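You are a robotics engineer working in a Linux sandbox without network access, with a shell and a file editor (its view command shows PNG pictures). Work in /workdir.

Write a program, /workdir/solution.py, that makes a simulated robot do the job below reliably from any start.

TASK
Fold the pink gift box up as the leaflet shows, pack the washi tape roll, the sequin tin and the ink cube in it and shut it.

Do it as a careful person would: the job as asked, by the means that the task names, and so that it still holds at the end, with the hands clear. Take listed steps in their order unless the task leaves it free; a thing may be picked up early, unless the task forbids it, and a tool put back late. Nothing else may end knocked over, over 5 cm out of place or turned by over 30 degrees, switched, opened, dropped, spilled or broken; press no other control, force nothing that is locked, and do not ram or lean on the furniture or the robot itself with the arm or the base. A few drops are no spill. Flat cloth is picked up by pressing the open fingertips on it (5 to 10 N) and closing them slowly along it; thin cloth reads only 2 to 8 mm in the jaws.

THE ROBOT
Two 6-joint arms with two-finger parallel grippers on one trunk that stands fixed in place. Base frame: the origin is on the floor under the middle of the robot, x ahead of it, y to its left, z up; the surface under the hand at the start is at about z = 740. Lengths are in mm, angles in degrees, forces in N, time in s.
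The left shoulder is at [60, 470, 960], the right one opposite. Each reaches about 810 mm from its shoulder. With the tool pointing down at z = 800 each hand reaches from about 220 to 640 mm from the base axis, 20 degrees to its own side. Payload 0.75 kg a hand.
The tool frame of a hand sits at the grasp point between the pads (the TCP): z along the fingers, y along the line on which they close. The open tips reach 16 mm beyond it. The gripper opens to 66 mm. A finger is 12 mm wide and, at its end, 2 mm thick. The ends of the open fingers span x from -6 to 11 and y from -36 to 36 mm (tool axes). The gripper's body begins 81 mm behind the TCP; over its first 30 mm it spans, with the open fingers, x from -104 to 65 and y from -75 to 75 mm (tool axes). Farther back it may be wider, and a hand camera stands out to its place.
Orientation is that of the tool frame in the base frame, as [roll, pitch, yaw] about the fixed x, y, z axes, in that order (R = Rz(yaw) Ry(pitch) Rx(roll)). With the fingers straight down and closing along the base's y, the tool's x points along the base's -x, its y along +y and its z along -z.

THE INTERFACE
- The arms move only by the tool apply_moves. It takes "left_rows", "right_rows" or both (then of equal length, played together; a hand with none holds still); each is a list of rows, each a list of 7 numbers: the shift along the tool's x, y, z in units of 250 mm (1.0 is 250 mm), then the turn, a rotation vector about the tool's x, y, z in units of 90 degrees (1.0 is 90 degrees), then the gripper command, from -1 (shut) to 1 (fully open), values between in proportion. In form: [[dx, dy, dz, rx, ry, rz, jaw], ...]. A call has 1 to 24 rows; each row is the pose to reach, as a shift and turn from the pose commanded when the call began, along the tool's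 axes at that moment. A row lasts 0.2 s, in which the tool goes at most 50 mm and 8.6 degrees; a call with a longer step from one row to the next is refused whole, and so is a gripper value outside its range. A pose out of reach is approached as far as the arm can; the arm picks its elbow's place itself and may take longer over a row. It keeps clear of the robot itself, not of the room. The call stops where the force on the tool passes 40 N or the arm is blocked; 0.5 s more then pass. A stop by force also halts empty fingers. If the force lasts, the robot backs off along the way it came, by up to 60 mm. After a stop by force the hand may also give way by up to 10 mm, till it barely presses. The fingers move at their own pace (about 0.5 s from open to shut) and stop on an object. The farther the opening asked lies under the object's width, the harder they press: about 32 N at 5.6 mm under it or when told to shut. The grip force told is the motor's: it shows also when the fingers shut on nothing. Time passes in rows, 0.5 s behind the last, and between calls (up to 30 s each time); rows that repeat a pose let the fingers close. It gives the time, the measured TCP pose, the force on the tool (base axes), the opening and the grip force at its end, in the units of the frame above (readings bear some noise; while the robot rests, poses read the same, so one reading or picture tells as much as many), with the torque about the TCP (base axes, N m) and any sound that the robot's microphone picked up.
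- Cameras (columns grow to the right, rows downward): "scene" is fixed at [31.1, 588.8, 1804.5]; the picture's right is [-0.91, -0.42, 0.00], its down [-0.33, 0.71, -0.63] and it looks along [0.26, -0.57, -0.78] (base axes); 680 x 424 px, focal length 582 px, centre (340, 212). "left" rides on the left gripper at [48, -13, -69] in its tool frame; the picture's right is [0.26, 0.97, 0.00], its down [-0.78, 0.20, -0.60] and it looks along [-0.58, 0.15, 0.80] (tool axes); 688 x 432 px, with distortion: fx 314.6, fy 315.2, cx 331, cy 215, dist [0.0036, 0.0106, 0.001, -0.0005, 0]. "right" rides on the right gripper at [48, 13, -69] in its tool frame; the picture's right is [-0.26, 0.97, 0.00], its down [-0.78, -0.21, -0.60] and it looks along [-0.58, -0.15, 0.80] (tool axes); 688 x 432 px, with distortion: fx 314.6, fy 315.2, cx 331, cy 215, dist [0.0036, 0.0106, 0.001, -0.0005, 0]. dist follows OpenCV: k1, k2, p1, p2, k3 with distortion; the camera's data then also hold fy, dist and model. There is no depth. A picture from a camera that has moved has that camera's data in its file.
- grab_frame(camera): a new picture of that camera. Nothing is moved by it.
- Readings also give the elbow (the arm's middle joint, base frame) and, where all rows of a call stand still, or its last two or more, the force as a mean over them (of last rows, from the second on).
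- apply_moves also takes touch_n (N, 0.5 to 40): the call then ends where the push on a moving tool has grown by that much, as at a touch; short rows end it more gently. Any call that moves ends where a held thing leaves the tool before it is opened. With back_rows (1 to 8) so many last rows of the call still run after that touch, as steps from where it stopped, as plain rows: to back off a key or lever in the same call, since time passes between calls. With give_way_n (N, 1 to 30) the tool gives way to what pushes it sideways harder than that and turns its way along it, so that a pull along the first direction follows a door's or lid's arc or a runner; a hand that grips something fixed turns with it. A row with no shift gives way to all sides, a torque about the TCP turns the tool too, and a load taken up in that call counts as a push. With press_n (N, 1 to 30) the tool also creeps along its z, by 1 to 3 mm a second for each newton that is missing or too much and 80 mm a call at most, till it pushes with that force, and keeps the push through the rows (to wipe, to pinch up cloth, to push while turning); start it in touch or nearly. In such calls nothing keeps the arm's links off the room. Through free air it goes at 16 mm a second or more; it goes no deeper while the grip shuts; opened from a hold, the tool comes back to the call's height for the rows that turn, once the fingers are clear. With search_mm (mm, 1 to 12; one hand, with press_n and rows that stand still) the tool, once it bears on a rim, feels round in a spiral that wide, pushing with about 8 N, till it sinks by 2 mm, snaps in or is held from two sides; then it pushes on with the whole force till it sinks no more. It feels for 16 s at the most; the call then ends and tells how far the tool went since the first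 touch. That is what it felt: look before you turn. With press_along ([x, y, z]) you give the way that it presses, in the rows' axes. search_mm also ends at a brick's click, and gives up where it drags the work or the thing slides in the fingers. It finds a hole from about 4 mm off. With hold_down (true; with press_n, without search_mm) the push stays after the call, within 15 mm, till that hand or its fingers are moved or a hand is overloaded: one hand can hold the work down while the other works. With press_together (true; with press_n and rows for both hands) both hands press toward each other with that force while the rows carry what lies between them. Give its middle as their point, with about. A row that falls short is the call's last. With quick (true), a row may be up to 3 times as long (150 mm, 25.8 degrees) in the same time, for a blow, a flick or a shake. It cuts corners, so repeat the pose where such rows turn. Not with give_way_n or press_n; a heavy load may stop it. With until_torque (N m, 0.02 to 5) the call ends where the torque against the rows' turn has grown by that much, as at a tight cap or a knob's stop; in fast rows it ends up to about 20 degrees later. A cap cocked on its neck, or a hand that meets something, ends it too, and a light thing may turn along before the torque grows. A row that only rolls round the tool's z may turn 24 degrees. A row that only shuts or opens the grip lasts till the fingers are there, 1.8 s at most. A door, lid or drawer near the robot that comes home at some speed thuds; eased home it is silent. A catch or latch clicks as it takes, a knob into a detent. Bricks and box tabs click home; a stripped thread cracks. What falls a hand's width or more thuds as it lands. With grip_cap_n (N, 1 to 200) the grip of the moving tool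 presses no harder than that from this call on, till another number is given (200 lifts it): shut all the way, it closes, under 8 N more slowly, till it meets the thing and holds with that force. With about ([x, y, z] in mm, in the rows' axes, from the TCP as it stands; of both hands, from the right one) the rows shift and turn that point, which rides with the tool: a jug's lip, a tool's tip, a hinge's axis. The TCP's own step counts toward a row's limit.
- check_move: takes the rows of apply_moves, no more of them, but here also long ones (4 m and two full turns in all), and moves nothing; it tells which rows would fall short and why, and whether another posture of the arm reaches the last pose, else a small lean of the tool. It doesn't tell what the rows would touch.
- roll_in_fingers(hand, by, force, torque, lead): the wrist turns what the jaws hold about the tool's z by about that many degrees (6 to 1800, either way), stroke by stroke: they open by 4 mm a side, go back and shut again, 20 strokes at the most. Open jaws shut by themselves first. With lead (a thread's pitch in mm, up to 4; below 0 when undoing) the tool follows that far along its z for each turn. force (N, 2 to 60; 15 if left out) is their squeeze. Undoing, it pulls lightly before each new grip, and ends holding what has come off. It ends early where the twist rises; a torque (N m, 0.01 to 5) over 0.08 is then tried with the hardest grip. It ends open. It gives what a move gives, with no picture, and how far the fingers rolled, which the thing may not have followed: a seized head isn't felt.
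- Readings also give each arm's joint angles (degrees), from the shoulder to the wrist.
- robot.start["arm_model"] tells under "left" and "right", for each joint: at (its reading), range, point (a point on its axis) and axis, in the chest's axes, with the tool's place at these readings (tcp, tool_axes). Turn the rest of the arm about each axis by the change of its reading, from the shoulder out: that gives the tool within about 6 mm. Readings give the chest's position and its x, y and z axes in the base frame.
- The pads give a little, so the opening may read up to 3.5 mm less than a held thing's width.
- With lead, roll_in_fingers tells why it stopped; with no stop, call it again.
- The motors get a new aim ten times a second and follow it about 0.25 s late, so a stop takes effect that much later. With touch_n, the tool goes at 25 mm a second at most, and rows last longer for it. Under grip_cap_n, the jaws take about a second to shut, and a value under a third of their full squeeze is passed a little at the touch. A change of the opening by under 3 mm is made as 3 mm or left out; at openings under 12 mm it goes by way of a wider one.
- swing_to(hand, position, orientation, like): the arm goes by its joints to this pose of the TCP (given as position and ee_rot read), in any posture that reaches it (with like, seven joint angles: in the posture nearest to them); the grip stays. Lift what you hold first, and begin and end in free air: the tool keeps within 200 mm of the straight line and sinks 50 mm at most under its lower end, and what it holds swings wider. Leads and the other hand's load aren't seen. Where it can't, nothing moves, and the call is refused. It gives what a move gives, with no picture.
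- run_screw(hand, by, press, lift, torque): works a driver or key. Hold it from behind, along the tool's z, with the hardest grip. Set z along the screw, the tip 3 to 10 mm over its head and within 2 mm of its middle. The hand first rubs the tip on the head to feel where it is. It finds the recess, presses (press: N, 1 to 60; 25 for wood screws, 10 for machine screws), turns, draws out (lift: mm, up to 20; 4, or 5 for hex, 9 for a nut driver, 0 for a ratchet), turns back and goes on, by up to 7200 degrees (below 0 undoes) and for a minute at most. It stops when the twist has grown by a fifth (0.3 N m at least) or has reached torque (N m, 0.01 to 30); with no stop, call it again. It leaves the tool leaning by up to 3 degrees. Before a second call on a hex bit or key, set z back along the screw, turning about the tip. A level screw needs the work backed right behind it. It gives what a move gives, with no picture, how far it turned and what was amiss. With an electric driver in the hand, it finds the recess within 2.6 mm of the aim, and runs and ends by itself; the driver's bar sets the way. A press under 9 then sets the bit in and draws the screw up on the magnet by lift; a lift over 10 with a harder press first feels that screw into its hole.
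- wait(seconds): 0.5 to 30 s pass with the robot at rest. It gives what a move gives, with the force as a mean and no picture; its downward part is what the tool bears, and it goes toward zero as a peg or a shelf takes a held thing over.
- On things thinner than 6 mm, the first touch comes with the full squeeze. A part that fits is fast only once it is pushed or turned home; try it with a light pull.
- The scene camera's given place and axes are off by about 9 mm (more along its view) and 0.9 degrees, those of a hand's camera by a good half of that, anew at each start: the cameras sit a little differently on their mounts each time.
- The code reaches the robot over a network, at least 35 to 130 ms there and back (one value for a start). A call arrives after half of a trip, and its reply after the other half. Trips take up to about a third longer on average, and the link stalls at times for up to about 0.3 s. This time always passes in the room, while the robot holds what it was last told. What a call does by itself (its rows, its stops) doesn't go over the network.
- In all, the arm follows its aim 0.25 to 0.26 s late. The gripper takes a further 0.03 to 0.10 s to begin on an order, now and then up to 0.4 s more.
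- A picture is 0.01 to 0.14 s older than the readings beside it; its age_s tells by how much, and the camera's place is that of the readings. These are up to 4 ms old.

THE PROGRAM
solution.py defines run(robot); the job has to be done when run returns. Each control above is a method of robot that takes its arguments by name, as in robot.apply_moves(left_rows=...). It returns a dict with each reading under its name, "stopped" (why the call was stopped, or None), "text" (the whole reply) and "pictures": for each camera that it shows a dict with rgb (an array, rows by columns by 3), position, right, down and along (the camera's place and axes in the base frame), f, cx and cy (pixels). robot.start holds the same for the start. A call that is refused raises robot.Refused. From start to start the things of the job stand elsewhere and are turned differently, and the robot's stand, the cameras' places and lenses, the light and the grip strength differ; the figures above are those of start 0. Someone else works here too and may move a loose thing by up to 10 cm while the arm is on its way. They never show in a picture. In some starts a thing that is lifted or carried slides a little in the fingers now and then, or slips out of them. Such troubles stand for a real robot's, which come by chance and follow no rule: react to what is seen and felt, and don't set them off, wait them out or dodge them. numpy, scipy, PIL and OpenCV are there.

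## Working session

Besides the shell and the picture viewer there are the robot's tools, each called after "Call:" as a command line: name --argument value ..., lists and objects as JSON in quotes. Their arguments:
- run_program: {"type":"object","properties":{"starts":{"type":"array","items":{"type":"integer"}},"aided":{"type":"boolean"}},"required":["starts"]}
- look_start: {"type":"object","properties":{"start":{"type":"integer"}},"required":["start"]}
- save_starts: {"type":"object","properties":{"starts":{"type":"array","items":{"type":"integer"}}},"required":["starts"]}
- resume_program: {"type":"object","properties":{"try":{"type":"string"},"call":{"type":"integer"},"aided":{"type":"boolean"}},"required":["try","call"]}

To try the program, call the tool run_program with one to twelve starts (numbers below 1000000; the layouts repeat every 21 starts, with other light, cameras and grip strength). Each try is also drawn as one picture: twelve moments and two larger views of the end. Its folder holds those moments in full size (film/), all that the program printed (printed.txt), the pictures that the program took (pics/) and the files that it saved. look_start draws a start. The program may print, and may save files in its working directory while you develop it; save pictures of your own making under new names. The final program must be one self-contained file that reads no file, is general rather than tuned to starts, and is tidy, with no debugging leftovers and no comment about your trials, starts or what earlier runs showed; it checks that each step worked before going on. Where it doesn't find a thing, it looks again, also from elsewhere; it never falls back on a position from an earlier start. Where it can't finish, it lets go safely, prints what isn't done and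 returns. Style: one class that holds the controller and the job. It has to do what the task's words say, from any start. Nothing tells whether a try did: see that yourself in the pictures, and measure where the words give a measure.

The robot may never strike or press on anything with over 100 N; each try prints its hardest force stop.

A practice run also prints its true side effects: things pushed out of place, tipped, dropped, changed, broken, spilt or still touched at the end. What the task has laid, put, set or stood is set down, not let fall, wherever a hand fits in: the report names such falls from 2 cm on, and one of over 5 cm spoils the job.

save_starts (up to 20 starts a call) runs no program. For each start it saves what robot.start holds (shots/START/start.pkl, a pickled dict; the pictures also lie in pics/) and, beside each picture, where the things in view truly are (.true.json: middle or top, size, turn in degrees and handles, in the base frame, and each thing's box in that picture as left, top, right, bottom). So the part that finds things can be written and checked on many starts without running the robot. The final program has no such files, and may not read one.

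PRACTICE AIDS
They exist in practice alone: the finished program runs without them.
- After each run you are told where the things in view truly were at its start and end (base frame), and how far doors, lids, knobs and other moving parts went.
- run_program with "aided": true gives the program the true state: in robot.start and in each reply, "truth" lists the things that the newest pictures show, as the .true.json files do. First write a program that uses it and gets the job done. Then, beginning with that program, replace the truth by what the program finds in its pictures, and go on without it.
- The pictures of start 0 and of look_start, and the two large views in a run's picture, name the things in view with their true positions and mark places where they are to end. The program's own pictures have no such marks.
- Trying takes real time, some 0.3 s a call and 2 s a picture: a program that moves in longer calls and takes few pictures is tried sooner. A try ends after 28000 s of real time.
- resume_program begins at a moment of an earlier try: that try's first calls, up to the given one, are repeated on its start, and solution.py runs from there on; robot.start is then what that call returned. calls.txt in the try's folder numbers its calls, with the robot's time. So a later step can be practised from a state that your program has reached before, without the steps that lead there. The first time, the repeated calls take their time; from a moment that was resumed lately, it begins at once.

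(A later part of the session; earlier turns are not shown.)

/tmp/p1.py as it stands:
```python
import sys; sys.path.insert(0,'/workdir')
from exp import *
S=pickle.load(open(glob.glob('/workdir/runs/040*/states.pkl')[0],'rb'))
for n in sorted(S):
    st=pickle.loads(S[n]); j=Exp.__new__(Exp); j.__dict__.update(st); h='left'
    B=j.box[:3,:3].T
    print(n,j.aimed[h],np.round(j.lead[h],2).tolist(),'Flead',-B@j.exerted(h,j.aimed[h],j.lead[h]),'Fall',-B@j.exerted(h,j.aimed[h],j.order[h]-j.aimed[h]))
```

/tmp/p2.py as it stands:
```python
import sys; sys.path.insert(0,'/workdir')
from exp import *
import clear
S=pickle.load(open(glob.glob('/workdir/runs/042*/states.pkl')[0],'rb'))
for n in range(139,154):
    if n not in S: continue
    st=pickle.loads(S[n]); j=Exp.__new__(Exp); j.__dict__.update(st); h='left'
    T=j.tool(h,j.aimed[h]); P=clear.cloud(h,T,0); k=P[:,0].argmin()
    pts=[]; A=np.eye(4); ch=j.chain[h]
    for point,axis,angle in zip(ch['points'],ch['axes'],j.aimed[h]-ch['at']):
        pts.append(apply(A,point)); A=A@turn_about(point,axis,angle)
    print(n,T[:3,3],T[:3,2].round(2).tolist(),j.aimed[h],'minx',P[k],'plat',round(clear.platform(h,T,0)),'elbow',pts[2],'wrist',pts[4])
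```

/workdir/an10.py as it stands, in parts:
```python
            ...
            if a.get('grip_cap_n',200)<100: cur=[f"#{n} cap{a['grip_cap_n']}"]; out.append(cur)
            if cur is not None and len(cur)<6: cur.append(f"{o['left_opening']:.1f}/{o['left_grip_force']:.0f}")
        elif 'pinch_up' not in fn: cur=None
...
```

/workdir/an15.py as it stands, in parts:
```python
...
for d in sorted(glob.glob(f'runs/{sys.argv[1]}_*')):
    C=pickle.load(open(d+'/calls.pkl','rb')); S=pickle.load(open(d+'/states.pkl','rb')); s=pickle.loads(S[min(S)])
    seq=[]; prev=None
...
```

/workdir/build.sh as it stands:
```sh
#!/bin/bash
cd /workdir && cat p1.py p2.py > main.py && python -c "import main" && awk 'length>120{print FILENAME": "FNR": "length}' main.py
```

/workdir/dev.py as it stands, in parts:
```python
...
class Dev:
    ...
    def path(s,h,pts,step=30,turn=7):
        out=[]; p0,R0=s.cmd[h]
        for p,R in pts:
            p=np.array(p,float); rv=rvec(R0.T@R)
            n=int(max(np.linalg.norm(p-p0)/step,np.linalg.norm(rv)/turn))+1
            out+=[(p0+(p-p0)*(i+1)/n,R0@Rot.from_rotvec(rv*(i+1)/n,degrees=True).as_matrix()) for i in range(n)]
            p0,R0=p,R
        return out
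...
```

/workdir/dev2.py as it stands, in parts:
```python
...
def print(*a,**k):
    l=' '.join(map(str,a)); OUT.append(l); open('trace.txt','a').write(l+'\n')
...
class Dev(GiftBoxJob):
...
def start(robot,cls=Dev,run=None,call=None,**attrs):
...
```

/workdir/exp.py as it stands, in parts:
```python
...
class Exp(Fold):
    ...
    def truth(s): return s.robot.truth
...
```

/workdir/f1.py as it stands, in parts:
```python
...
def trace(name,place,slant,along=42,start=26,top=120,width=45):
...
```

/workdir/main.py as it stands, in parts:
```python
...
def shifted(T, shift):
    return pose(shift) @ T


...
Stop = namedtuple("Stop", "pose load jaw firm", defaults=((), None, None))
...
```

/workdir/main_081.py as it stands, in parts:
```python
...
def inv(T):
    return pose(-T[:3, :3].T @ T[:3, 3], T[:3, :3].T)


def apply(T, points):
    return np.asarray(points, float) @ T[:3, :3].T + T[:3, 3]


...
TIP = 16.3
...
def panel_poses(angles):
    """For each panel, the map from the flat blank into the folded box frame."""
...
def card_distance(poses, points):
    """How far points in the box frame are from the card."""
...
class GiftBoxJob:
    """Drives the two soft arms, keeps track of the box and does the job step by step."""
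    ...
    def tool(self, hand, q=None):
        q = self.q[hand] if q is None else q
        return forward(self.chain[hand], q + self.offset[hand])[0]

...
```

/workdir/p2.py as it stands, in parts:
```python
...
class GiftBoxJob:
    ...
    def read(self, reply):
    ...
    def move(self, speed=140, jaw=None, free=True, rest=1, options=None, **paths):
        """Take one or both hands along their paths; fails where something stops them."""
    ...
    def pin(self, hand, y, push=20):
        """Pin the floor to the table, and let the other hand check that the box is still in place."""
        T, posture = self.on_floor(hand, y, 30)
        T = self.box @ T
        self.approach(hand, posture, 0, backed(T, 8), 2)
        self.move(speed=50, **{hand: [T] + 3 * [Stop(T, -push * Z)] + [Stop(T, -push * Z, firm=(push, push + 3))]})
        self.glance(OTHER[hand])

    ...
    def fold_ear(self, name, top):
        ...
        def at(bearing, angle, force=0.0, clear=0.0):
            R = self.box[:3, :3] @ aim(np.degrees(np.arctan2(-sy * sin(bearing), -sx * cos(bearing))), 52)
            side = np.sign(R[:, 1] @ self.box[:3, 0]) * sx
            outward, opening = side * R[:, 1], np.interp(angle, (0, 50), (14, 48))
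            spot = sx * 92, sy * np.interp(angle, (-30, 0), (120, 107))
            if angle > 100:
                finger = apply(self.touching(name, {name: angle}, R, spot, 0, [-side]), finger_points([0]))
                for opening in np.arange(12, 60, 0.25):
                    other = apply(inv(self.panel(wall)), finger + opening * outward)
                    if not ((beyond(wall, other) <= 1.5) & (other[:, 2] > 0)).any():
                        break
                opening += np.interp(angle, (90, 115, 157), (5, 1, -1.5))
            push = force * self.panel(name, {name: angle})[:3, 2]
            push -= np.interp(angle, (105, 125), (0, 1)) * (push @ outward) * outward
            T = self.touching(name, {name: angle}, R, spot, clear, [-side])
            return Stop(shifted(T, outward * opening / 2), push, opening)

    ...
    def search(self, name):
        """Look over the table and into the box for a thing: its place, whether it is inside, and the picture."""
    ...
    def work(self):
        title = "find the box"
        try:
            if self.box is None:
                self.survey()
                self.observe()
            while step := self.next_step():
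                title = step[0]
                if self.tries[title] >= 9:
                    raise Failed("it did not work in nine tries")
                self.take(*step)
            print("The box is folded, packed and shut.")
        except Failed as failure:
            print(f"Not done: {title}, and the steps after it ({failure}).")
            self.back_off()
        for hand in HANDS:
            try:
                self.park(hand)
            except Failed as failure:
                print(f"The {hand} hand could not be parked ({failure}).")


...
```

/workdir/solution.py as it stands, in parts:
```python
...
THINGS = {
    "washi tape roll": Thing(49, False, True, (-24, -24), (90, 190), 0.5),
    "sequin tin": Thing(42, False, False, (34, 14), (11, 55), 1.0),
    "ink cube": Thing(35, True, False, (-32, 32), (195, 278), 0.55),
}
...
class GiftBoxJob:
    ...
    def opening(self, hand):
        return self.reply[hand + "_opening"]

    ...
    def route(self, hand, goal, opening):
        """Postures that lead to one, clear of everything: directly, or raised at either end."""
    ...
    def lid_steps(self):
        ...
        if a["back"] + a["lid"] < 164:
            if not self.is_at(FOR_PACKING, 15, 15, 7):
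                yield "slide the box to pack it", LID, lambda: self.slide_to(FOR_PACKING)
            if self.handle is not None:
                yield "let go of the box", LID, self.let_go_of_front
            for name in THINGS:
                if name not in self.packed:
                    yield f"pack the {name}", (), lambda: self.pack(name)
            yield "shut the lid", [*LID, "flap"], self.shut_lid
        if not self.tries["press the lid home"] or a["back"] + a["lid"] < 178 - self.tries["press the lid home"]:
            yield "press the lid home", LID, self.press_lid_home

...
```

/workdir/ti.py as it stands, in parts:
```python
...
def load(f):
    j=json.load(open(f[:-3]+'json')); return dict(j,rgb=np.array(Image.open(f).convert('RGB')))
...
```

View /workdir/v/a.png

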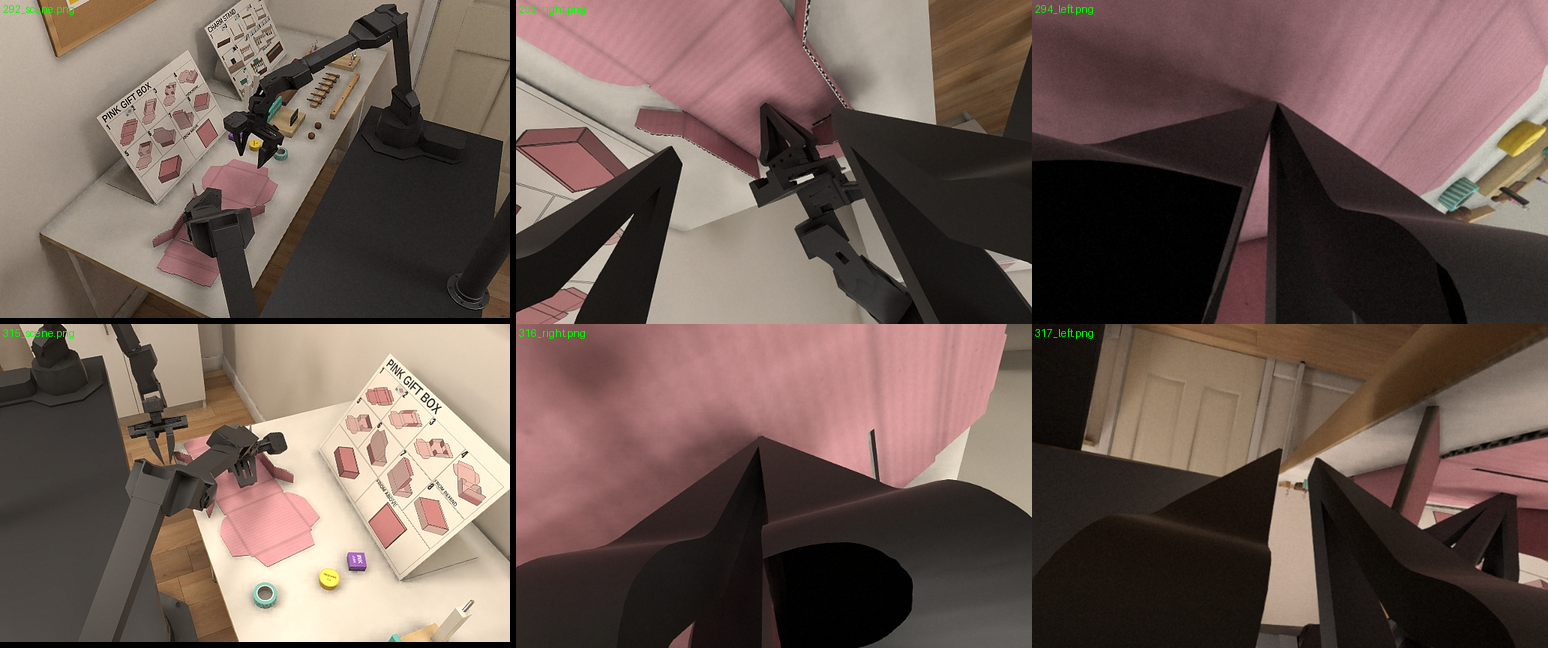

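```bash
cd /workdir && grep -h "square the near side" runs/081_*/trace.txt | cut -c1-150; grep -h "square the far side" runs/081_*/trace.txt | cut -c1-150; grep -h "fold the near front" runs/081_*/trace.txt | cut -c1-150
```

```text
#216 t438 square the near side (from 198): [431  47   6]  nS93(93) nFE-26(-25) nBE-36(-37)
#228 t435 square the near side (from 206): [427  49   6]  nS93(93) nFE-25(-26) nBE-37(-37)
#206 t406 square the near side (from 184): [432  45   5]  nS93(93) nFE-25(-25) nBE-36(-36)
#205 t403 square the near side (from 183): [426  47   7]  nS94(93) nFE-26(-26) nBE-38(-38)
#207 t417 square the near side (from 189): [427  48   4]  nS94(93) nFE-26(-26) nBE-38(-38)
#231 t468 square the near side (from 211): [428  47   5]  nS93(93) nFE-26(-26) nBE-38(-38)
#215 t422 square the near side (from 197): [429  41   6]  nS93(93) nFE-23(-24) nBE-35(-35)
#282 t535 square the near side (from 260): [429  46   7]  nS93(93) nFE-25(-25) nBE-35(-35)
#221 t457 square the near side (from 201): [429  48   6]  nS93(93) nFE-26(-26) nBE-37(-37)
#216 t430 square the near side (from 198): [427  44   7]  nS93(93) nFE-24(-24) nBE-36(-36)
#200 t407 square the near side (from 181): [426  50   5]  nS93(93) nFE-26(-25) nBE-37(-37)
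#251 t503 square the near side (from 233): [430  49   5]  nS93(94) nFE-25(-26) nBE-37(-38)
#176 t347 square the far side (from 156): [384  41   6]  fS93(93) fFE-35(-34) fBE-38(-38)
#187 t345 square the far side (from 163): [409  50   5]  fS95(94) fFE-36(-36) fBE-42(-41)
#163 t314 square the far side (from 144): [396  48   4]  fS94(94) fFE-35(-35) fBE-40(-41)
#159 t307 square the far side (from 141): [394  50   7]  fS93(93) fFE-34(-34) fBE-39(-39)
#161 t319 square the far side (from 144): [401  55   1]  fS93(93) fFE-34(-34) fBE-39(-39)
#190 t377 square the far side (from 171): [404  52   3]  fS93(93) fFE-34(-34) fBE-39(-38)
#169 t323 square the far side (from 150): [385  43   8]  fS93(93) fFE-35(-35) fBE-38(-39)
#235 t438 square the far side (from 215): [398  47   8]  fS93(93) fFE-34(-34) fBE-38(-38)
#178 t360 square the far side (from 160): [408  43   8]  fS92(92) fFE-23(-23) fBE-35(-34)
#177 t342 square the far side (from 160): [395  46   7]  fS93(93) fFE-35(-34) fBE-39(-39)
#161 t317 square the far side (from 138): [406  46   3]  fS94(94) fFE-36(-36) fBE-40(-41)
#195 t372 move the box to square the far side (from 183): [400  50   4] 
#212 t413 square the far side (from 195): [399  49   4]  fS93(93) fFE-35(-34) fBE-39(-39)
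#233 t477 fold the near front ear in (from 216): [432  48   6]  nFE94(94)
#250 t480 fold the near front ear in (from 228): [429  48   5]  nS86(85) nFE98(97)
#229 t453 fold the near front ear in (from 206): [432  44   5]  nFE94(94)
#227 t449 fold the near front ear in (from 205): [427  44   6]  nS85(84) nFE92(93) nBE-34(-38)
#229 t464 fold the near front ear in (from 207): [428  47   4]  nS88(88) nFE95(94)
#249 t510 fold the near front ear in (from 231): [429  48   5]  nS90(90) nFE95(93)
#232 t462 fold the near front ear in (from 215): [429  39   6]  nFE93(93)
#303 t579 fold the near front ear in (from 282): [430  45   7]  nFE90(90)
#251 t515 fold the near front ear in (from 221): [431  47   6]  nFE95(95)
#233 t468 fold the near front ear in (from 216): [426  43   7]  nS89(88) nFE92(92)
#222 t453 fold the near front ear in (from 200): [426  50   5]  nS90(89) nFE94(94)
#272 t547 fold the near front ear in (from 251): [429  48   5]  nFE93(93)
```

```bash
cd /workdir && cat > an16.py <<'E'
import pickle,glob,sys,numpy as np,re
np.set_printoptions(precision=0,suppress=True,linewidth=200)
for d in sorted(glob.glob('runs/081_*')):
    tr=open(d+'/trace.txt').read()
    m=re.search(r'#(\d+) t\d+ fold the near front ear in \(from (\d+)\)(.*)',tr)
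    a,b=int(m[2]),int(m[1])
    C=pickle.load(open(d+'/calls.pkl','rb'))
    out=[]
    for n,k,t,clock,o,arg,st in C:
        fn=[f for f,l in st if f not in('work','take','<lambda>','move','wait')]
        if a<n<=b and k=='apply_moves' and fn[0]=='fold_ear' and (len(fn)>1 and fn[1]=='approach'):
            out.append(f"{fn[-1][:2]}{np.array(o['left_position']).round().astype(int).tolist()}{np.array(o['left_contact_force']).round().astype(int).tolist()}".replace(' ',''))
    print(d[-2:],m[3][16:32],*out[1:])
E
python an16.py
```

```text
22  nFE94(94) sw[282,149,761][-1,2,4] se[284,146,764][-1,1,3]
23  nS86(85) nFE98( sw[273,142,770][-2,2,4] se[271,140,769][0,-2,2]
24  nFE94(94) sw[286,150,764][-2,2,4] se[293,144,778][-1,1,-3] se[292,146,773][1,0,3]
25  nS85(84) nFE92( sw[287,143,766][-3,1,3]
27  nS88(88) nFE95( sw[292,150,764][-2,1,4] se[293,148,772][2,-2,-6] se[294,150,767][-3,3,3]
28  nS90(90) nFE95( sw[279,150,763][-2,1,3] se[278,149,768][2,-2,-6] se[281,150,765][-2,2,4]
29  nFE93(93) sw[289,145,764][-2,1,4] se[291,145,763][-1,2,2]
30  nFE90(90) sw[283,148,762][-2,1,4]
31  nFE95(95) sw[282,146,765][-2,3,4] se[289,145,775][1,-3,-5] se[288,147,771][2,-1,2] se[282,145,770][3,-1,-2] se[285,145,771][-3,2,3]
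32  nS89(88) nFE92( sw[276,140,760][-2,2,4]
33  nS90(89) nFE94( sw[291,154,765][-3,2,3] se[297,151,774][0,1,-5] se[294,152,769][0,0,2]
35  nFE93(93) sw[290,152,766][-1,2,3] se[291,150,774][2,-2,-6] se[290,155,769][0,-1,1] se[294,152,770][-1,0,-3] se[294,151,775][3,-2,-4] se[288,153,768][1,-1,1]
```

```bash
cd /workdir && cat > an17.py <<'E'
import pickle,glob,sys,numpy as np,re
import main_081 as M
from main_081 import *
np.set_printoptions(precision=0,suppress=True,linewidth=200)
class R: pass
for d in sorted(glob.glob('runs/081_*')):
    tr=open(d+'/trace.txt').read()
    m=re.search(r'#(\d+) t\d+ fold the near front ear in \(from (\d+)\)(.*)',tr)
    a,b=int(m[2]),int(m[1])
    C=pickle.load(open(d+'/calls.pkl','rb')); S=pickle.loads(pickle.load(open(d+'/states.pkl','rb'))[a])
    j=GiftBoxJob.__new__(GiftBoxJob); j.__dict__.update(S); j.q={}
    out=[]
    for n,k,t,clock,o,arg,st in C:
        fn=[f for f,l in st if f not in('work','take','<lambda>','move','wait')]
        if a<n<=b and k=='apply_moves' and fn[0]=='fold_ear' and ((len(fn)>1 and fn[1]=='approach') or len(fn)==1) and len(out)<5:
            j.read(o); T=inv(j.box)@j.tool('left'); op=o['left_opening']
            P=np.array([(x,s*(op/2+y),TIP-u) for u in range(0,90,2) for s in(-1,1) for x in np.linspace(-2-.19*u,8.1+.21*u,5) for y in(.3,1.6+.43*u)])
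            D=card_distance({k:v for k,v in panel_poses(j.angles).items() if k in('near front ear',)},apply(T,P))
            out.append(f"{fn[-1][:2]}{apply(T,(3,0,TIP)).round().astype(int).tolist()}d{D.min():.0f}u{TIP-P[D.argmin(),2]:.0f}".replace(' ',''))
            hd=np.degrees(np.arctan2(T[1,2],T[0,2]))
    print(d[-2:],m[3][16:26],f'hd{hd:.0f}',*out)
E
python an17.py
```

```text
22  nFE94(94) hd-91 sw[-130,102,82]d41u0 sw[-133,105,11]d5u32 se[-132,102,14]d4u30 fo[-75,96,13]d0u6 fo[-67,55,11]d0u24
23  nS86(85)  hd-101 sw[-133,100,80]d40u2 sw[-131,104,16]d1u30 se[-133,102,15]d2u32 fo[-79,98,11]d0u4 fo[-69,58,10]d0u16
24  nFE94(94) hd-90 sw[-126,101,88]d43u0 sw[-135,109,5]d9u30 se[-128,102,20]d3u26 se[-129,104,14]d4u28 fo[-78,97,10]d0u12
25  nS85(84)  hd-100 sw[-134,103,76]d38u4 sw[-131,103,16]d1u30 fo[-76,100,11]d0u0 fo[-69,60,11]d0u14 fo[-75,33,12]d0u34
27  nS88(88)  hd-90 sw[-129,100,84]d42u0 sw[-132,103,11]d4u32 se[-131,101,19]d5u28 se[-130,103,14]d4u28 fo[-78,95,11]d0u14
28  nS90(90)  hd-90 sw[-130,103,82]d40u0 sw[-132,103,12]d4u30 se[-133,103,17]d6u30 se[-130,103,14]d3u28 fo[-77,97,11]d0u10
29  nFE93(93) hd-91 sw[-128,101,81]d39u0 sw[-132,104,14]d6u30 se[-130,103,13]d4u30 fo[-77,95,12]d0u16 fo[-69,53,13]d0u32
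30  nFE90(90) hd-91 sw[-130,102,78]d37u0 sw[-131,104,14]d5u28 fo[-76,96,14]d0u8 fo[-68,56,15]d0u26 fo[-73,33,13]d0u36
31  nFE95(95) hd-90 sw[-128,103,82]d40u0 sw[-133,104,9]d4u32 se[-126,102,19]d2u24 se[-127,104,14]d1u24 se[-133,103,14]d6u30
32  nS89(88)  hd-100 sw[-132,102,79]d40u2 sw[-134,104,13]d2u34 fo[-76,101,13]d0u0 fo[-68,61,13]d0u12 fo[-75,35,14]d0u32
33  nS90(89)  hd-90 sw[-129,102,84]d42u0 sw[-134,105,10]d6u32 se[-128,101,19]d3u26 se[-132,103,14]d5u30 fo[-76,97,12]d0u8
35  nFE93(93) hd-90 sw[-129,104,82]d41u0 sw[-133,103,10]d5u34 se[-132,102,18]d6u28 se[-133,106,13]d6u30 se[-129,103,14]d3u28
```

```bash
cd /workdir && sed -n 330,640p p1.py
```

```text
OUTLINE = outline_points()

# ---------------------------------------------------------------- pictures


def project(lens, local):
    depth = np.maximum(local[..., 2], 1e-3)
    x, y = np.clip(local[..., 0] / depth, -4, 4), np.clip(local[..., 1] / depth, -4, 4)
    k1, k2, p1, p2, _ = lens.get("dist", np.zeros(5))
    r = x * x + y * y
    grow = 1 + k1 * r + k2 * r * r
    u = x * grow + 2 * p1 * x * y + p2 * (r + 2 * x * x)
    v = y * grow + 2 * p2 * x * y + p1 * (r + 2 * y * y)
    return np.stack([lens["f"] * u + lens["cx"], lens.get("fy", lens["f"]) * v + lens["cy"]], -1)


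def sample(image, pixels):
    return map_coordinates(image, [pixels[..., 1], pixels[..., 0]], order=1, cval=np.nan)


def analyse(picture):
    """A picture with its brightness (1 is the table), pinkness (1 is the card), hue and what the robot leaves shown."""
    rgb = cv2.GaussianBlur(picture["rgb"].astype(np.float32), (0, 0), 0.7)
    logs = np.log(rgb + 12)
    light = rgb.max(2) / np.percentile(rgb.mean(2), 92)
    magenta = logs @ (1, -2, 1)
    pink = (magenta - min(np.percentile(magenta[light > 0.6], 15), 0.05)) / 0.4
    plain = (light > 0.6) & (np.abs(pink) < 0.25) & (np.ptp(logs, axis=2) < 0.7)
    white = np.median(rgb[plain], 0) if plain.sum() > 500 else np.full(3, rgb.max())
    tint = rgb / white @ (1, -2, 1)
    tint /= np.median(tint[pink > 0.7]) if (pink > 0.7).sum() > 500 else 0.4
    dark = np.uint8((light < 0.42) & (pink < 0.85) & (logs[..., 1] - logs[..., 0] < 0.3))
    shown = 1.0 - cv2.dilate(cv2.morphologyEx(dark, cv2.MORPH_OPEN, np.ones((6, 6))), np.ones((5, 5)))
    votes = np.float32(np.clip(4 * pink - 2, -1, 1) * shown)
    warm, green = np.moveaxis(np.log(rgb / white + 0.06) @ [[1, -0.5], [0, 1], [-1, -0.5]], 2, 0)
    return dict(picture, light=light, shown=shown, votes=votes,
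                hue=np.degrees(np.arctan2(green, warm)) % 360, saturation=np.hypot(green, warm) * (rgb.min(2) < 225),
                layers=np.float32(np.dstack([tint, logs.mean(2), pink, shown])),
                coarse=cv2.resize(votes, None, fx=0.5, fy=0.5, interpolation=cv2.INTER_AREA))


def softened(errors, scale):
    """Errors reshaped so that least squares on them ignores outliers."""
    return np.sign(errors) * np.sqrt(np.log1p((errors / scale) ** 2))


def peaks(strength, offsets, preferred):
    """Along each row: the offset of the most preferred peak, and its strength."""
    k = np.clip(preferred.argmax(1), 1, len(offsets) - 2)
    a, b, c = (strength[np.arange(len(k)), k + i] for i in (-1, 0, 1))
    return offsets[k] + 0.25 * np.clip((a - c) / np.minimum(a - 2 * b + c, -1e-9), -2, 2), b


def image_normals(lens, local, along, outward):
    pixels = project(lens, local)
    normals = unit(project(lens, local + 0.2 * along) - pixels) @ [[0, -1], [1, 0]]
    side = ((project(lens, local + 0.2 * outward) - pixels) * normals).sum(1)
    return pixels, normals * np.where(side < 0, -1, 1)[:, None]


def each(poses, points):
    """Each point moved by its own pose."""
    return np.einsum("nij,nj->ni", poses[:, :3, :3], points) + poses[:, :3, 3]


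def card_depths(poses, rays):
    """How far along each ray from the camera each panel lies; inf where the ray misses it."""
    back = poses[:, :3, :3].transpose(0, 2, 1)
    eye, rays = -back @ poses[:, :3, 3:], back @ rays.T
    u = (CARD / 2 - eye[:, 2]) / np.where(np.abs(rays[:, 2]) < 1e-6, 1e-6, rays[:, 2])
    outside = BOUNDS[..., :2] @ (eye[:, :2] + u[:, None] * rays[:, :2]) + BOUNDS[..., 2:]
    return np.where((u > 0) & (outside.max(1) <= 0), u, np.inf)


def card_outline(view, poses):
    """The edges that a camera sees of panels posed in its frame.

    Gives their panel, flat point, pixel and outward normal, and whether card lies beyond them.
    """
    panel, points, along, crease = OUTLINE
    R = poses[panel, :3, :3]
    rays, tangent, up = each(poses[panel], points), np.einsum("nij,nj->ni", R, along), R[:, :, 2]
    out, side = np.cross(tangent, up), unit(np.cross(tangent, rays))
    side *= np.where((side * out).sum(1) < 0, -1, 1)[:, None]
    facing, cut_shows = -(unit(rays) * up).sum(1), -(unit(rays) * out).sum(1) > 0.35
    offset = np.where(crease[:, None], side, up * np.sign(facing)[:, None] * CARD / 2)
    depths = card_depths(poses, rays + 2.5 * side)
    depths[panel, np.arange(len(panel))] = np.inf
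    covered = np.isfinite(depths.min(0)) & (crease | ~cut_shows)
    keep = ((depths.min(0) > 1.02) & (card_depths(poses, rays - side).min(0) > 0.98) & (rays[:, 2] > 25)
            & np.where(crease, ~covered, np.abs(facing) > 0.08))
    pixels, normals = image_normals(view, (rays + offset)[keep], tangent[keep], side[keep])
    return panel[keep], (points + np.einsum("nji,nj->ni", R, offset))[keep], pixels, normals, covered[keep]


def edge_profiles(view, pixels, normals, covered, offsets):
    """How much each point, moved along its normal, looks like the card's edge, and whether it is shown."""
    def layers(step):
        at = np.float32(pixels[:, None] + normals[:, None] * (offsets[:, None] + step))
        return np.moveaxis(cv2.remap(view["layers"], at, None, cv2.INTER_LINEAR), 2, 0)

    if not len(pixels):
        return np.zeros((2, 0, len(offsets)))
    inner, outer = layers(-1.5), layers(1.5)
    tint, grey, pink, _ = inner - outer
    strength = np.where(covered[:, None], np.hypot(grey / 0.25, pink / 0.35) * (outer[2] > 0.4),
                        np.minimum(tint / 0.55, 1.6 * pink + 0.3))
    shown = inner[3] * outer[3]
    return np.maximum(strength, 0) * (inner[2] > 0.4) * shown, shown


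def agreement(view, poses):
    """How well the card's silhouette covers the pink, and its edges lie on edges."""
    mask = np.zeros(view["coarse"].shape, np.uint8)
    for T, corners in zip(poses, CORNERS):
        local = apply(T, corners)
        if local[:, 2].min() > 25:
            cv2.fillPoly(mask, [np.int32((project(view, local) - 0.5) * 8)], 1, shift=4)
    strength, shown = edge_profiles(view, *card_outline(view, poses)[2:], np.array([-1.0, 1.0]))
    return (0.16 * cv2.mean(view["coarse"], mask)[0] * cv2.countNonZero(mask)
            + ((np.minimum(strength, 1).max(1) - 0.35) * shown.min(1)).sum())


Matches = namedtuple("Matches", "panel flat pixels normals sought")


def match_edges(view, poses, reach):
    """The card's edges that are found within so many pixels of their places."""
    panel, flat, pixels, normals, covered = card_outline(view, poses)
    offsets = np.arange(-reach - 0.5, reach + 0.6, 0.5)
    strength, shown = edge_profiles(view, pixels, normals, covered, offsets)
    offset, strength = peaks(strength, offsets, np.tanh(strength) * (1 - 0.3 * (offsets / reach) ** 2))
    sought = shown[:, len(offsets) // 2] > 0.9
    good = sought & (strength > 0.5)
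    return Matches(panel[good], flat[good], (pixels + normals * offset[:, None])[good], normals[good],
                   sought.sum())


def misses(view, poses, found):
    return ((project(view, each(poses[found.panel], found.flat)) - found.pixels) * found.normals).sum(1)


def find_blank(views, cameras):
    """Rough place (x, y, yaw) of the flat blank in pictures, and how well it matches."""
    cell, half, votes = 4.0, 85, 0.0
    xs, ys = np.arange(150, 750, cell), np.arange(-480, 400, cell)
    grid = np.stack(np.broadcast_arrays(xs[:, None], ys[None], TABLE_Z + CARD), -1)
    for view, camera in zip(views, cameras):
        local = apply(inv(camera), grid)
        votes = votes + np.nan_to_num(sample(view["votes"], project(view, local))) * (local[..., 2] > 25)
    votes, best = np.float32(np.clip(votes, -1, 1)), (None, -np.inf)
    for yaw in np.arange(-60, 60.1, 1.5):
        shape = np.zeros((2 * half + 1, 2 * half + 1), np.float32)
        for corners in CORNERS:
            cv2.fillPoly(shape, [np.int32(((corners @ rot(Z, yaw).T)[:, 1::-1] / cell + half) * 16)], 1.0, shift=4)
        kernel = 2 * shape - cv2.dilate(shape, np.ones((13, 13)))
        score = cv2.filter2D(votes, -1, kernel, borderType=cv2.BORDER_CONSTANT) / np.abs(kernel).sum()
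        i, j = np.unravel_index(score.argmax(), score.shape)
        if score[i, j] > best[1]:
            best = (np.array([xs[i], ys[j], yaw]), score[i, j])
    return best


def lock_on(view, camera):
    """Match the flat blank in one picture whose camera is known only roughly."""
    start, change = inv(on_table(*find_blank([view], [camera])[0])) @ camera, np.zeros(6)
    flat = stacked(FLAT)
    for reach in (20, 12, 8, 4):
        found = match_edges(view, inv(nudged(start, change)) @ flat, reach)
        change = least_squares(lambda c: np.r_[
            softened(misses(view, inv(nudged(start, c)) @ flat, found), reach / 5),
            c / [5, 5, 5, 1.5, 1.5, 1.5]], change, max_nfev=10).x
    return found


def fit_mount(hand, views):
    """The camera's shift on a hand, from the open fingers' outline, and that outline's errors for any mount."""
    lens, light = views[0], np.minimum(np.max([view["light"] for view in views], 0), 0.7)
    points, along, outward = finger_outline(np.median([view["opening"] for view in views]))
    shift = np.zeros(3)

    def errors(mount):
        return ((project(lens, apply(inv(mount), points)) - pixels) * normals).sum(1)[rise > 0.12]

    for reach in (40, 25, 12, 6, 3):
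        T = inv(shifted(MOUNT[hand], shift))
        pixels, normals = image_normals(lens, apply(T, points), along @ T[:3, :3].T, outward @ T[:3, :3].T)
        offsets = np.arange(-reach - 1.5, reach + 1.6, 0.5)
        profile = sample(light, pixels[:, None] + normals[:, None] * offsets[:, None])
        rise, offsets = np.nan_to_num(profile[:, 6:] - profile[:, :-6]), offsets[3:-3]
        offset, rise = peaks(rise, offsets, rise * (1 - 0.25 * (offsets / reach) ** 2))
        pixels = pixels + normals * offset[:, None]
        shift = least_squares(lambda s: np.r_[softened(errors(shifted(MOUNT[hand], s)), reach / 4), s / 10], shift).x
    return shift, errors


def fit_box(views, cameras, place, angles, free, lost):
    """Fit the box's place and its creases to pictures; the free creases may stand anywhere in their ranges.

    A lost box is sought all round its last place. Gives the place, the angles, and the share of the
    edges in view that were found.
    """
    first = np.r_[place, [angles[name] for name in CREASES]]
    spread = np.r_[30, 30, 10, [12 if name in free else 2.5 for name in CREASES]]

    def poses(x):
        folded = on_table(*x[:3]) @ stacked(dict(zip(CREASES, x[3:])))
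        return [inv(camera) @ folded for camera in cameras]

    def score(x):
        return sum(map(agreement, views, poses(x))) - 2 * np.log1p(((x - first) / spread) ** 2).sum()

    def climb(x):
        best, moves = score(x), np.vstack([np.eye(3, len(x)), -np.eye(3, len(x))])
        moves[:, 2] *= 0.4
        for step in (20, 8, 3):
            for _ in range(8):
                scores = [score(x + step * move) for move in moves]
                if max(scores) <= best:
                    break
                x, best = x + step * moves[np.argmax(scores)], max(scores)
        return x

    def scan(x):
        for name, (low, high) in free.items():
            values = np.r_[x[3 + CREASES.index(name)], np.arange(low, high, 3)]
            tries = np.tile(x, (len(values), 1))
            tries[:, 3 + CREASES.index(name)] = values
            x = max(tries, key=score)
        return x

    def refine(x, reaches):
        centre = x.copy()

        def errors(x):
            seen = np.concatenate(list(map(misses, views, poses(x), found)))
            return np.r_[softened(seen, reach / 4) / 2, (x - centre) / spread]

        for reach in reaches:
            found = [match_edges(view, seen, reach) for view, seen in zip(views, poses(x))]
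            x = least_squares(errors, x, max_nfev=6).x
        return x, sum(len(f.panel) for f in found) / (sum(f.sought for f in found) + 10)

    shifts = product(range(-120, 121, 30), range(-120, 121, 30), (-24, 0, 24)) if lost else [(0, 0, 0)]
    x = max((first + np.r_[shift, np.zeros(len(CREASES))] for shift in shifts), key=score)
    x, _ = refine(scan(climb(x)), (12, 6, 3))
    x, share = refine(scan(x), (6, 3, 2))
    return x[:3], dict(zip(CREASES, x[3:])), share


# ---------------------------------------------------------------- the things to pack

# Its width, its shape, its spot on the box's floor, its range of hues and its usual saturation.
Thing = namedtuple("Thing", "width square hollow spot hues saturation")
THINGS = {
    "washi tape roll": Thing(49, False, True, (-24, -24), (90, 190), 0.5),
    "sequin tin": Thing(42, False, False, (34, 14), (11, 55), 1.0),
    "ink cube": Thing(35, True, False, (-32, 32), (195, 278), 0.55),
}
THING_HEIGHT = 20.0


def thing_corners(thing):
    """The corners of a thing that stands at the origin."""
    turns = np.arange(45, 405, 90 if thing.square else 12)
    ring = np.c_[cos(turns), sin(turns)] * thing.width / (np.sqrt(2) if thing.square else 2)
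    return np.array([(x, y, z) for x, y in ring for z in (1.0, THING_HEIGHT)])


def patches(view, thing):
    """The whole patches of a thing's hue, for several least saturations: their convex outline and their mask."""
    hued = (view["hue"] > thing.hues[0]) & (view["hue"] < thing.hues[1])
    for share in (0.5, 0.32, 0.7):
        mask = np.uint8(hued & (view["saturation"] > share * thing.saturation))
        mask = cv2.morphologyEx(mask, cv2.MORPH_OPEN, np.ones((2, 2)))
        mask = cv2.morphologyEx(mask, cv2.MORPH_CLOSE, np.ones((5, 5)))
        for contour in cv2.findContours(mask, cv2.RETR_EXTERNAL, cv2.CHAIN_APPROX_SIMPLE)[0]:
            if contour.min() > 0 and (contour.max(0) < np.flip(mask.shape) - 1).all():
                yield cv2.convexHull(contour)[:, 0] - 0.5, np.float32(mask)


def find_thing(view, camera, thing, level):
    """The place (x, y, yaw) of a thing that stands at a height over the table, or None."""
    ways = np.c_[cos(np.arange(0, 360, 15)), sin(np.arange(0, 360, 15))]
    corners, best = thing_corners(thing) + level * Z, (0.55, None)
    core = [(x, y, level + THING_HEIGHT) for x in (-8, 0, 8) for y in (-8, 0, 8)]
    for hull, mask in patches(view, thing):
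        middle = (hull.min(0) + hull.max(0)) / 2
        ray = camera[:3, :3] @ np.r_[(middle - (view["cx"], view["cy"])) / view["f"], 1]
        depth = (TABLE_Z + level + THING_HEIGHT / 2 - camera[2, 3]) / min(ray[2], -1e-3)
        if depth > 520 or not 0.5 < np.ptp(hull, axis=0).max() * depth / view["f"] / thing.width < 2.2:
            continue

        def errors(place):
            pixels = project(view, apply(inv(camera) @ on_table(*place), corners))
            return ((pixels @ ways.T).max(0) - (hull @ ways.T).max(0) - 0.5) * depth / view["f"]

        for yaw in (0, 30, 60) if thing.square else (0,):
            start = np.r_[(camera[:3, 3] + depth * ray)[:2], yaw]
            place = least_squares(lambda p: np.r_[softened(errors(p), 1.5), (p - start) / 40], start).x
            error = errors(place)
            quality = np.mean(1 / (1 + (error / (1.5 + depth / 200)) ** 2))
            hollow = sample(mask, project(view, apply(inv(camera) @ on_table(*place), core))).mean() < 0.3
            if error.min() > -3 - depth / 100 and hollow == thing.hollow and quality > best[0]:
                best = (quality, place)
    return best[1]
```

```bash
cd /workdir && python - <<'E'
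s=open('p2.py').read()
def rep(a,b):
    global s
    assert s.count(a)==1,a
    s=s.replace(a,b)
rep("self.move(speed=50, **{hand: [T] + 3 * [Stop(T, -push * Z)]","self.move(speed=20, **{hand: [T] + 3 * [Stop(T, -push * Z)]")
rep("return Stop(shifted(T, outward * opening / 2), push, opening)","return Stop(shifted(T, outward * (opening + clear) / 2), push, opening)")
rep('''            print("The box is folded, packed and shut.")
''','''            print("The box is folded, packed and shut.")
            if self.clicks < 2:
                print("Not confirmed: the front wall stands, but its tabs were not heard to click home.")
''')
open('p2.py','w').write(s)
E
./build.sh; timeout 500 python dry2.py 7 2 2>&1 | tail -12; grep -n "clicks" main.py
```

```text
! fold the flap in | turn_leaf:1467 r [('cam/near wing', 0)]
! fold the flap in | turn_leaf:1470 r [('cam/near wing', 0)]
! pack the ink cube | pack:1590 r [('leaflet/', -8)]
! pack the ink cube | shut_on:909<pack:1592 r [('leaflet/', -8)]
The box is folded, packed and shut.
dry ok 1075 s 410 calls
674:        self.tries, self.clicks = Counter(), 0
683:        self.clicks += reply.get("text", "").count("click")
1351:        self.load["left"], self.clicks = np.zeros(6), 0
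1381:            if self.clicks < 2:
1385:        if self.clicks < 2:
1770:        self.locked |= standing and (self.clicks >= 2 or self.tries["seat the tabs"] >= 3)
1795:            if self.clicks < 2:
```

```bash
cd /workdir && grep -h "let go of the box\|pack the\|slide the box to pack" runs/081_start22/trace.txt runs/081_start29/trace.txt| cut -c1-140; python - <<'E'
import pickle,main
S=pickle.load(open('runs/081_start22/states.pkl','rb')); print(list(S)[-12:])
k=list(S)[-7]; s=pickle.loads(S[k]); print(k,{a:(b if a in('packed','locked','clicks','eased','carrying','handle') else '.') for a,b in s.items()})
E
```

```text
#512 t1069 slide the box to pack it (from 505): [395  25 -12]  BW36 LID7(8)
#517 t1078 let go of the box (from 512): [394  24 -12]  BW35(34) LID7(8)
#546 t1123 pack the washi tape roll (from 517): [395  24 -12] 
#571 t1165 pack the sequin tin (from 546): [397  24 -12] 
#599 t1210 pack the ink cube (from 571): [397  23 -12] 
#540 t1111 slide the box to pack it (from 534): [395  27 -12]  BW41 LID5(8) nW102(96)
#545 t1121 let go of the box (from 540): [394  27 -12]  BW37(36) LID7(7)
#566 t1159 pack the washi tape roll (from 545): [395  28 -12] 
#588 t1198 pack the sequin tin (from 566): [397  28 -12] 
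#613 t1240 pack the ink cube (from 588): [397  28 -12] 
[456, 472, 486, 494, 505, 512, 517, 546, 571, 599, 658, 673]
512 {'chain': '.', 'offset': '.', 'mount': '.', 'jaw': '.', 'stiction': '.', 'lead': '.', 'load': '.', 'aimed': '.', 'order': '.', 'box': '.', 'angles': '.', 'handle': array([[-8.10718886e-01, -3.67476307e-03,  5.85424106e-01,
        -7.76947689e+00],
       [-1.20566712e-02,  9.99873019e-01, -1.04202654e-02,
         6.81932113e+01],
       [-5.85311476e-01, -1.55061719e-02, -8.10660246e-01,
         3.15163957e+01],
       [ 0.00000000e+00,  0.00000000e+00,  0.00000000e+00,
         1.00000000e+00]]), 'carrying': False, 'locked': True, 'eased': {'far side', 'rim', 'near side'}, 'packed': {}, 'tries': '.', 'clicks': 2, 'watch': '.', 'most': '.', 'limit': '.', 'gauge': '.', 'title': '.', 'last': '.'}
```

```bash
cd /workdir && cat > droptest.py <<'E'
import sys; sys.path.insert(0,'/workdir')
from dev2 import *
import dev2
PLAN=[0.3,0.6,None,0.75,0.5,None,0.9,0.45,None]
class Drop(Dev):
    def swing(s,hand,posture,opening,*then):
        f=PLAN.pop(0) if s.carrying and hand=='right' and PLAN else None
        if f is not None:
            way=[s.aimed[hand]]+s.route(hand,posture,s.opening(hand))
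            Q=[q for a,b in zip(way,way[1:]) for q in np.linspace(a,b,20)]
            y=np.array([s.tool(hand,q)[1,3] for q in Q]); k=int(np.argmin(abs(y-(y[0]+f*(y[-1]-y[0])))))
            s.move(speed=175,**{hand:[Stop(q,jaw=0) for q in way[1:k//20+1]+[Q[k]]]})
            dev2.print('  DROP at',apply(inv(s.box)@s.tool(hand),(0,0,0)))
            s.move(rest=3,**{hand:[Stop(Q[k],jaw=66)]}); s.move(rest=3,**{hand:[Stop(Q[k],jaw=0)]})
        Dev.swing(s,hand,posture,opening,*then)
    def report(s,tag,*a):
        Dev.report(s,tag,*a)
        dev2.print('    truth',{n[:4]:(apply(inv(s.box),np.array(t['centre'])+np.r_[s.gauge[:2],0]).round().astype(int).tolist(),t.get('tilt'),s.robot.n-t['n']) for n,t in s.robot.truth.items() if n in THINGS})
def run(robot):
    start(robot,Drop,run='081_start22',call=517,most=6,limit=2600,until=('shut the lid',))
E
cp droptest.py solution.py
```

```text
(no output)
```

Call:
resume_program --try "081_start22" --call 517 --aided true

```text
start 22: the program ran to its end; ended at 1196 s after 61 calls; force stops 0; side effects: gb washi was dropped, not set down; washi tape roll was let fall 15 cm into its place; picture: runs/098_start22/film.png
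truly, at the start (base frame, mm): pink gift box middle [397.0, 3.0, 741.0], turned -162.0 degrees; washi tape roll middle [291.0, -288.0, 750.0], turned -82.0 degrees; pink gift box inside top [398.0, 1.0, 743.0], turned -162.0 degrees; sequin tin middle [419.0, -334.0, 750.0], turned -103.0 degrees; ink cube middle [579.0, -297.0, 750.0], turned -101.0 degrees; price board middle [409.0, -487.0, 777.0], turned -90.0 degrees; ball nut middle [329.0, -455.0, 752.0], turned -90.0 degrees; header sign middle [489.0, -487.0, 779.0], turned -90.0 degrees; ball nut middle [329.0, -519.0, 752.0], turned -90.0 degrees; stand post middle [574.0, -452.0, 835.0], turned -90.0 degrees; parts holder middle [492.0, -487.0, 752.0], turned -90.0 degrees; pink gift box lid flap middle [480.0, -252.0, 741.0], turned to 0.0 degrees (shut 90.0, open 0.0); pink gift box right lid wing middle [366.0, -203.0, 741.0], turned to 0.0 degrees (shut 90.0, open 0.0); stand post middle [574.0, -522.0, 835.0], turned -90.0 degrees; pink gift box right side middle [298.0, -29.0, 741.0], turned to 0.0 degrees (shut 90.0, open 0.0); pink gift box right front ear middle [268.0, 63.0, 741.0], turned to -0.0 degrees (shut 90.0, open 0.0)
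truly, at the end (base frame, mm): pink gift box middle [392.0, 14.0, 776.0], turned 168.0 degrees; washi tape roll middle [380.0, -65.0, 765.0], turned -43.0 degrees; sequin tin middle [419.0, -334.0, 750.0], turned -103.0 degrees; ink cube middle [579.0, -297.0, 750.0], turned -101.0 degrees; pink gift box lid flap middle [340.0, -226.0, 775.0], turned to 61.6 degrees (shut 90.0, open 0.0); pink gift box left lid wing middle [429.0, -172.0, 767.0], turned to 95.3 degrees (shut 90.0, open 0.0); pink gift box right lid wing middle [281.0, -140.0, 767.0], turned to 95.8 degrees (shut 90.0, open 0.0); pink gift box lid middle [355.0, -155.0, 750.0], turned to 7.2 degrees (shut 90.0, open 0.0); pink gift box front wall middle [403.0, 65.0, 831.0], turned to 89.4 degrees (shut 90.0, open 0.0); ball nut middle [329.0, -455.0, 752.0], turned -90.0 degrees; pink gift box wall top middle [400.0, 51.0, 849.0], turned to 86.8 degrees (shut 90.0, open 0.0); pink gift box inner wall middle [401.0, 59.0, 828.0], turned to 92.3 degrees (shut 90.0, open 0.0); price board middle [409.0, -487.0, 777.0], turned -90.0 degrees; header sign middle [489.0, -487.0, 779.0], turned -90.0 degrees; ball nut middle [329.0, -519.0, 752.0], turned -90.0 degrees; pink gift box right side middle [310.0, 21.0, 796.0], turned to 91.5 degrees (shut 90.0, open 0.0)
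truly, parts that move: pink gift box lid flap turns from 90 (shut) to 0 (open) degrees: 0 at the start, -12.2 to 107.2 on the way, 61.6 at the end; pink gift box right lid wing turns from 90 (shut) to 0 (open) degrees: 0 at the start, 0 to 162.4 on the way, 95.8 at the end; pink gift box right side turns from 90 (shut) to 0 (open) degrees: 0 at the start, 0 to 157.1 on the way, 91.5 at the end; pink gift box right front ear turns from 90 (shut) to 0 (open) degrees: -0 at the start, -59.3 to 159.7 on the way, 89.6 at the end; pink gift box right back ear turns from 90 (shut) to 0 (open) degrees: 0 at the start, -66.8 to 159 on the way, 92.5 at the end; pink gift box lid turns from 90 (shut) to 0 (open) degrees: 0 at the start, -0.4 to 20.9 on the way, 7.2 at the end; pink gift box back wall turns from 90 (shut) to 0 (open) degrees: -0 at the start, -0.9 to 42.1 on the way, 29.2 at the end; pink gift box front wall turns from 90 (shut) to 0 (open) degrees: -0 at the start, -0.9 to 91.1 on the way, 89.4 at the end
real 141s cpu 31s ['#576 t1184 pack the washi tape roll (from 538): [395  24 -12] ERR[ 1.3  8.5 -0.3] BW34(29)', 'Not done: pack the washi tape roll, and the steps after it (the box was not found again).']
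```

```bash
cd /workdir && cp main.py solution.py; cut -c1-220 runs/098*/trace.txt
```

```text
  DROP at [ -38.7 -239.9  261.9]
Trying to pack the washi tape roll: the washi tape roll slipped from the fingers.
  at #533 ['<lambda>:1762', 'pack:1598', 'set_down:1543']
#538 t1114 pack the washi tape roll (from 517): [395  24 -12] 
    truth {'wash': ([-37, -239, 10], 0, 0), 'sequ': ([99, -343, 10], 0, 0), 'ink ': ([248, -274, 10], 0, 0)}
   packed {} true {'wash': array([ -37.4, -239.4,   10. ]), 'sequ': array([  99.1, -343.4,   10. ]), 'ink ': array([ 248., -274.,   10.])}
  DROP at [ -31.9 -123.8  202.2]
Trying to pack the washi tape roll: the washi tape roll slipped from the fingers.
  at #559 ['<lambda>:1762', 'pack:1598', 'set_down:1543']
  #564 FIT FAILED [392.  14. -12.] [394.9  23.6 -12. ]
  #564 FIT FAILED [392.  14. -12.] [394.9  23.6 -12. ]
  #568 FIT FAILED [392.  14. -12.] [394.9  23.6 -12. ]
  #568 FIT FAILED [392.  14. -12.] [394.9  23.6 -12. ]
  #572 FIT FAILED [392.  14. -12.] [394.9  23.6 -12. ]
  #572 FIT FAILED [392.  14. -12.] [394.9  23.6 -12. ]
  #576 FIT FAILED [392.  14. -12.] [394.9  23.6 -12. ]
  #576 FIT FAILED [392.  14. -12.] [394.9  23.6 -12. ]
#576 t1184 pack the washi tape roll (from 538): [395  24 -12] ERR[ 1.3  8.5 -0.3] BW34(29)
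    truth {'wash': ([5, -88, 25], 137, 0), 'sequ': ([99, -343, 10], 0, 0), 'ink ': ([248, -274, 10], 0, 0)}
Not done: pack the washi tape roll, and the steps after it (the box was not found again).
  at #576 ['take:59', 'take:1781', 'observe:1042']
```

```bash
cd /workdir && sed -i 's/^PLAN=.*/PLAN=[0.93,None,0.2,0.78,None,None,0.12,0.97,None]/' droptest.py && cp droptest.py solution.py
```

```text
(no output)
```

Call:
resume_program --try "081_start22" --call 517 --aided true

```text
start 22: the program ran to its end; ended at 1418 s after 200 calls; force stops 0; side effects: gb sequins was dropped, not set down; gb washi was dropped, not set down; washi tape roll was let fall 11 cm into its place; sequin tin was let fall 15 cm into its place; picture: runs/099_start22/film.png
truly, at the start (base frame, mm): pink gift box middle [397.0, 3.0, 741.0], turned -162.0 degrees; washi tape roll middle [291.0, -288.0, 750.0], turned -82.0 degrees; pink gift box inside top [398.0, 1.0, 743.0], turned -162.0 degrees; sequin tin middle [419.0, -334.0, 750.0], turned -103.0 degrees; ink cube middle [579.0, -297.0, 750.0], turned -101.0 degrees; price board middle [409.0, -487.0, 777.0], turned -90.0 degrees; ball nut middle [329.0, -455.0, 752.0], turned -90.0 degrees; header sign middle [489.0, -487.0, 779.0], turned -90.0 degrees; ball nut middle [329.0, -519.0, 752.0], turned -90.0 degrees; stand post middle [574.0, -452.0, 835.0], turned -90.0 degrees; parts holder middle [492.0, -487.0, 752.0], turned -90.0 degrees; pink gift box lid flap middle [480.0, -252.0, 741.0], turned to 0.0 degrees (shut 90.0, open 0.0); pink gift box right lid wing middle [366.0, -203.0, 741.0], turned to 0.0 degrees (shut 90.0, open 0.0); stand post middle [574.0, -522.0, 835.0], turned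 -90.0 degrees; pink gift box right side middle [298.0, -29.0, 741.0], turned to 0.0 degrees (shut 90.0, open 0.0); pink gift box right front ear middle [268.0, 63.0, 741.0], turned to -0.0 degrees (shut 90.0, open 0.0)
truly, at the end (base frame, mm): pink gift box middle [395.0, 32.0, 741.0], turned 168.0 degrees; pink gift box inside top [395.0, 30.0, 743.0], turned 168.0 degrees; pink gift box wall top middle [409.0, 99.0, 787.0], turned to 86.9 degrees (shut 90.0, open 0.0); pink gift box front wall middle [410.0, 102.0, 764.0], turned to 89.4 degrees (shut 90.0, open 0.0); pink gift box inner wall middle [409.0, 95.0, 765.0], turned to 92.1 degrees (shut 90.0, open 0.0); pink gift box lid flap middle [408.0, 91.0, 762.0], turned to 84.2 degrees (shut 90.0, open 0.0); pink gift box back wall middle [380.0, -39.0, 764.0], turned to 87.4 degrees (shut 90.0, open 0.0); pink gift box lid middle [394.0, 25.0, 783.0], turned to 95.4 degrees (shut 90.0, open 0.0); pink gift box left side middle [475.0, 15.0, 764.0], turned to 91.1 degrees (shut 90.0, open 0.0); pink gift box left lid wing middle [468.0, 11.0, 766.0], turned to 95.0 degrees (shut 90.0, open 0.0); pink gift box right lid wing middle [320.0, 43.0, 766.0], turned to 95.5 degrees (shut 90.0, open 0.0); pink gift box right side middle [316.0, 49.0, 764.0], turned to 91.4 degrees (shut 90.0, open 0.0); leaflet middle [716.0, -63.0, 873.0], turned -91.0 degrees; ball nut middle [329.0, -455.0, 752.0], turned -90.0 degrees; price board middle [409.0, -487.0, 777.0], turned -90.0 degrees
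truly, parts that move: pink gift box lid flap turns from 90 (shut) to 0 (open) degrees: 0 at the start, 0 to 101.8 on the way, 84.2 at the end; pink gift box right lid wing turns from 90 (shut) to 0 (open) degrees: 0 at the start, 0 to 95.8 on the way, 95.5 at the end; pink gift box right side turns from 90 (shut) to 0 (open) degrees: 0 at the start, 0 to 91.5 on the way, 91.4 at the end; pink gift box right front ear turns from 90 (shut) to 0 (open) degrees: -0 at the start, -0 to 89.6 on the way, 89.6 at the end; pink gift box lid turns from 90 (shut) to 0 (open) degrees: 7.5 at the start, 7.5 to 95.4 on the way, 95.4 at the end; pink gift box left lid wing turns from 90 (shut) to 0 (open) degrees: 95.3 at the start, 95 to 95.3 on the way, 95 at the end; pink gift box wall top turns from 90 (shut) to 0 (open) degrees: 86.8 at the start, 86.8 to 87 on the way, 86.9 at the end; pink gift box front wall turns from 90 (shut) to 0 (open) degrees: 89.4 at the start, 89.3 to 90.5 on the way, 89.4 at the end
real 554s cpu 16s ['#682 t1347 pack the ink cube (from 653): [400  23 -12] ', '#717 t1418 shut the lid (from 682): [396  32 -12]  BW87(87) LID96(95) FLAP114(84)']
```

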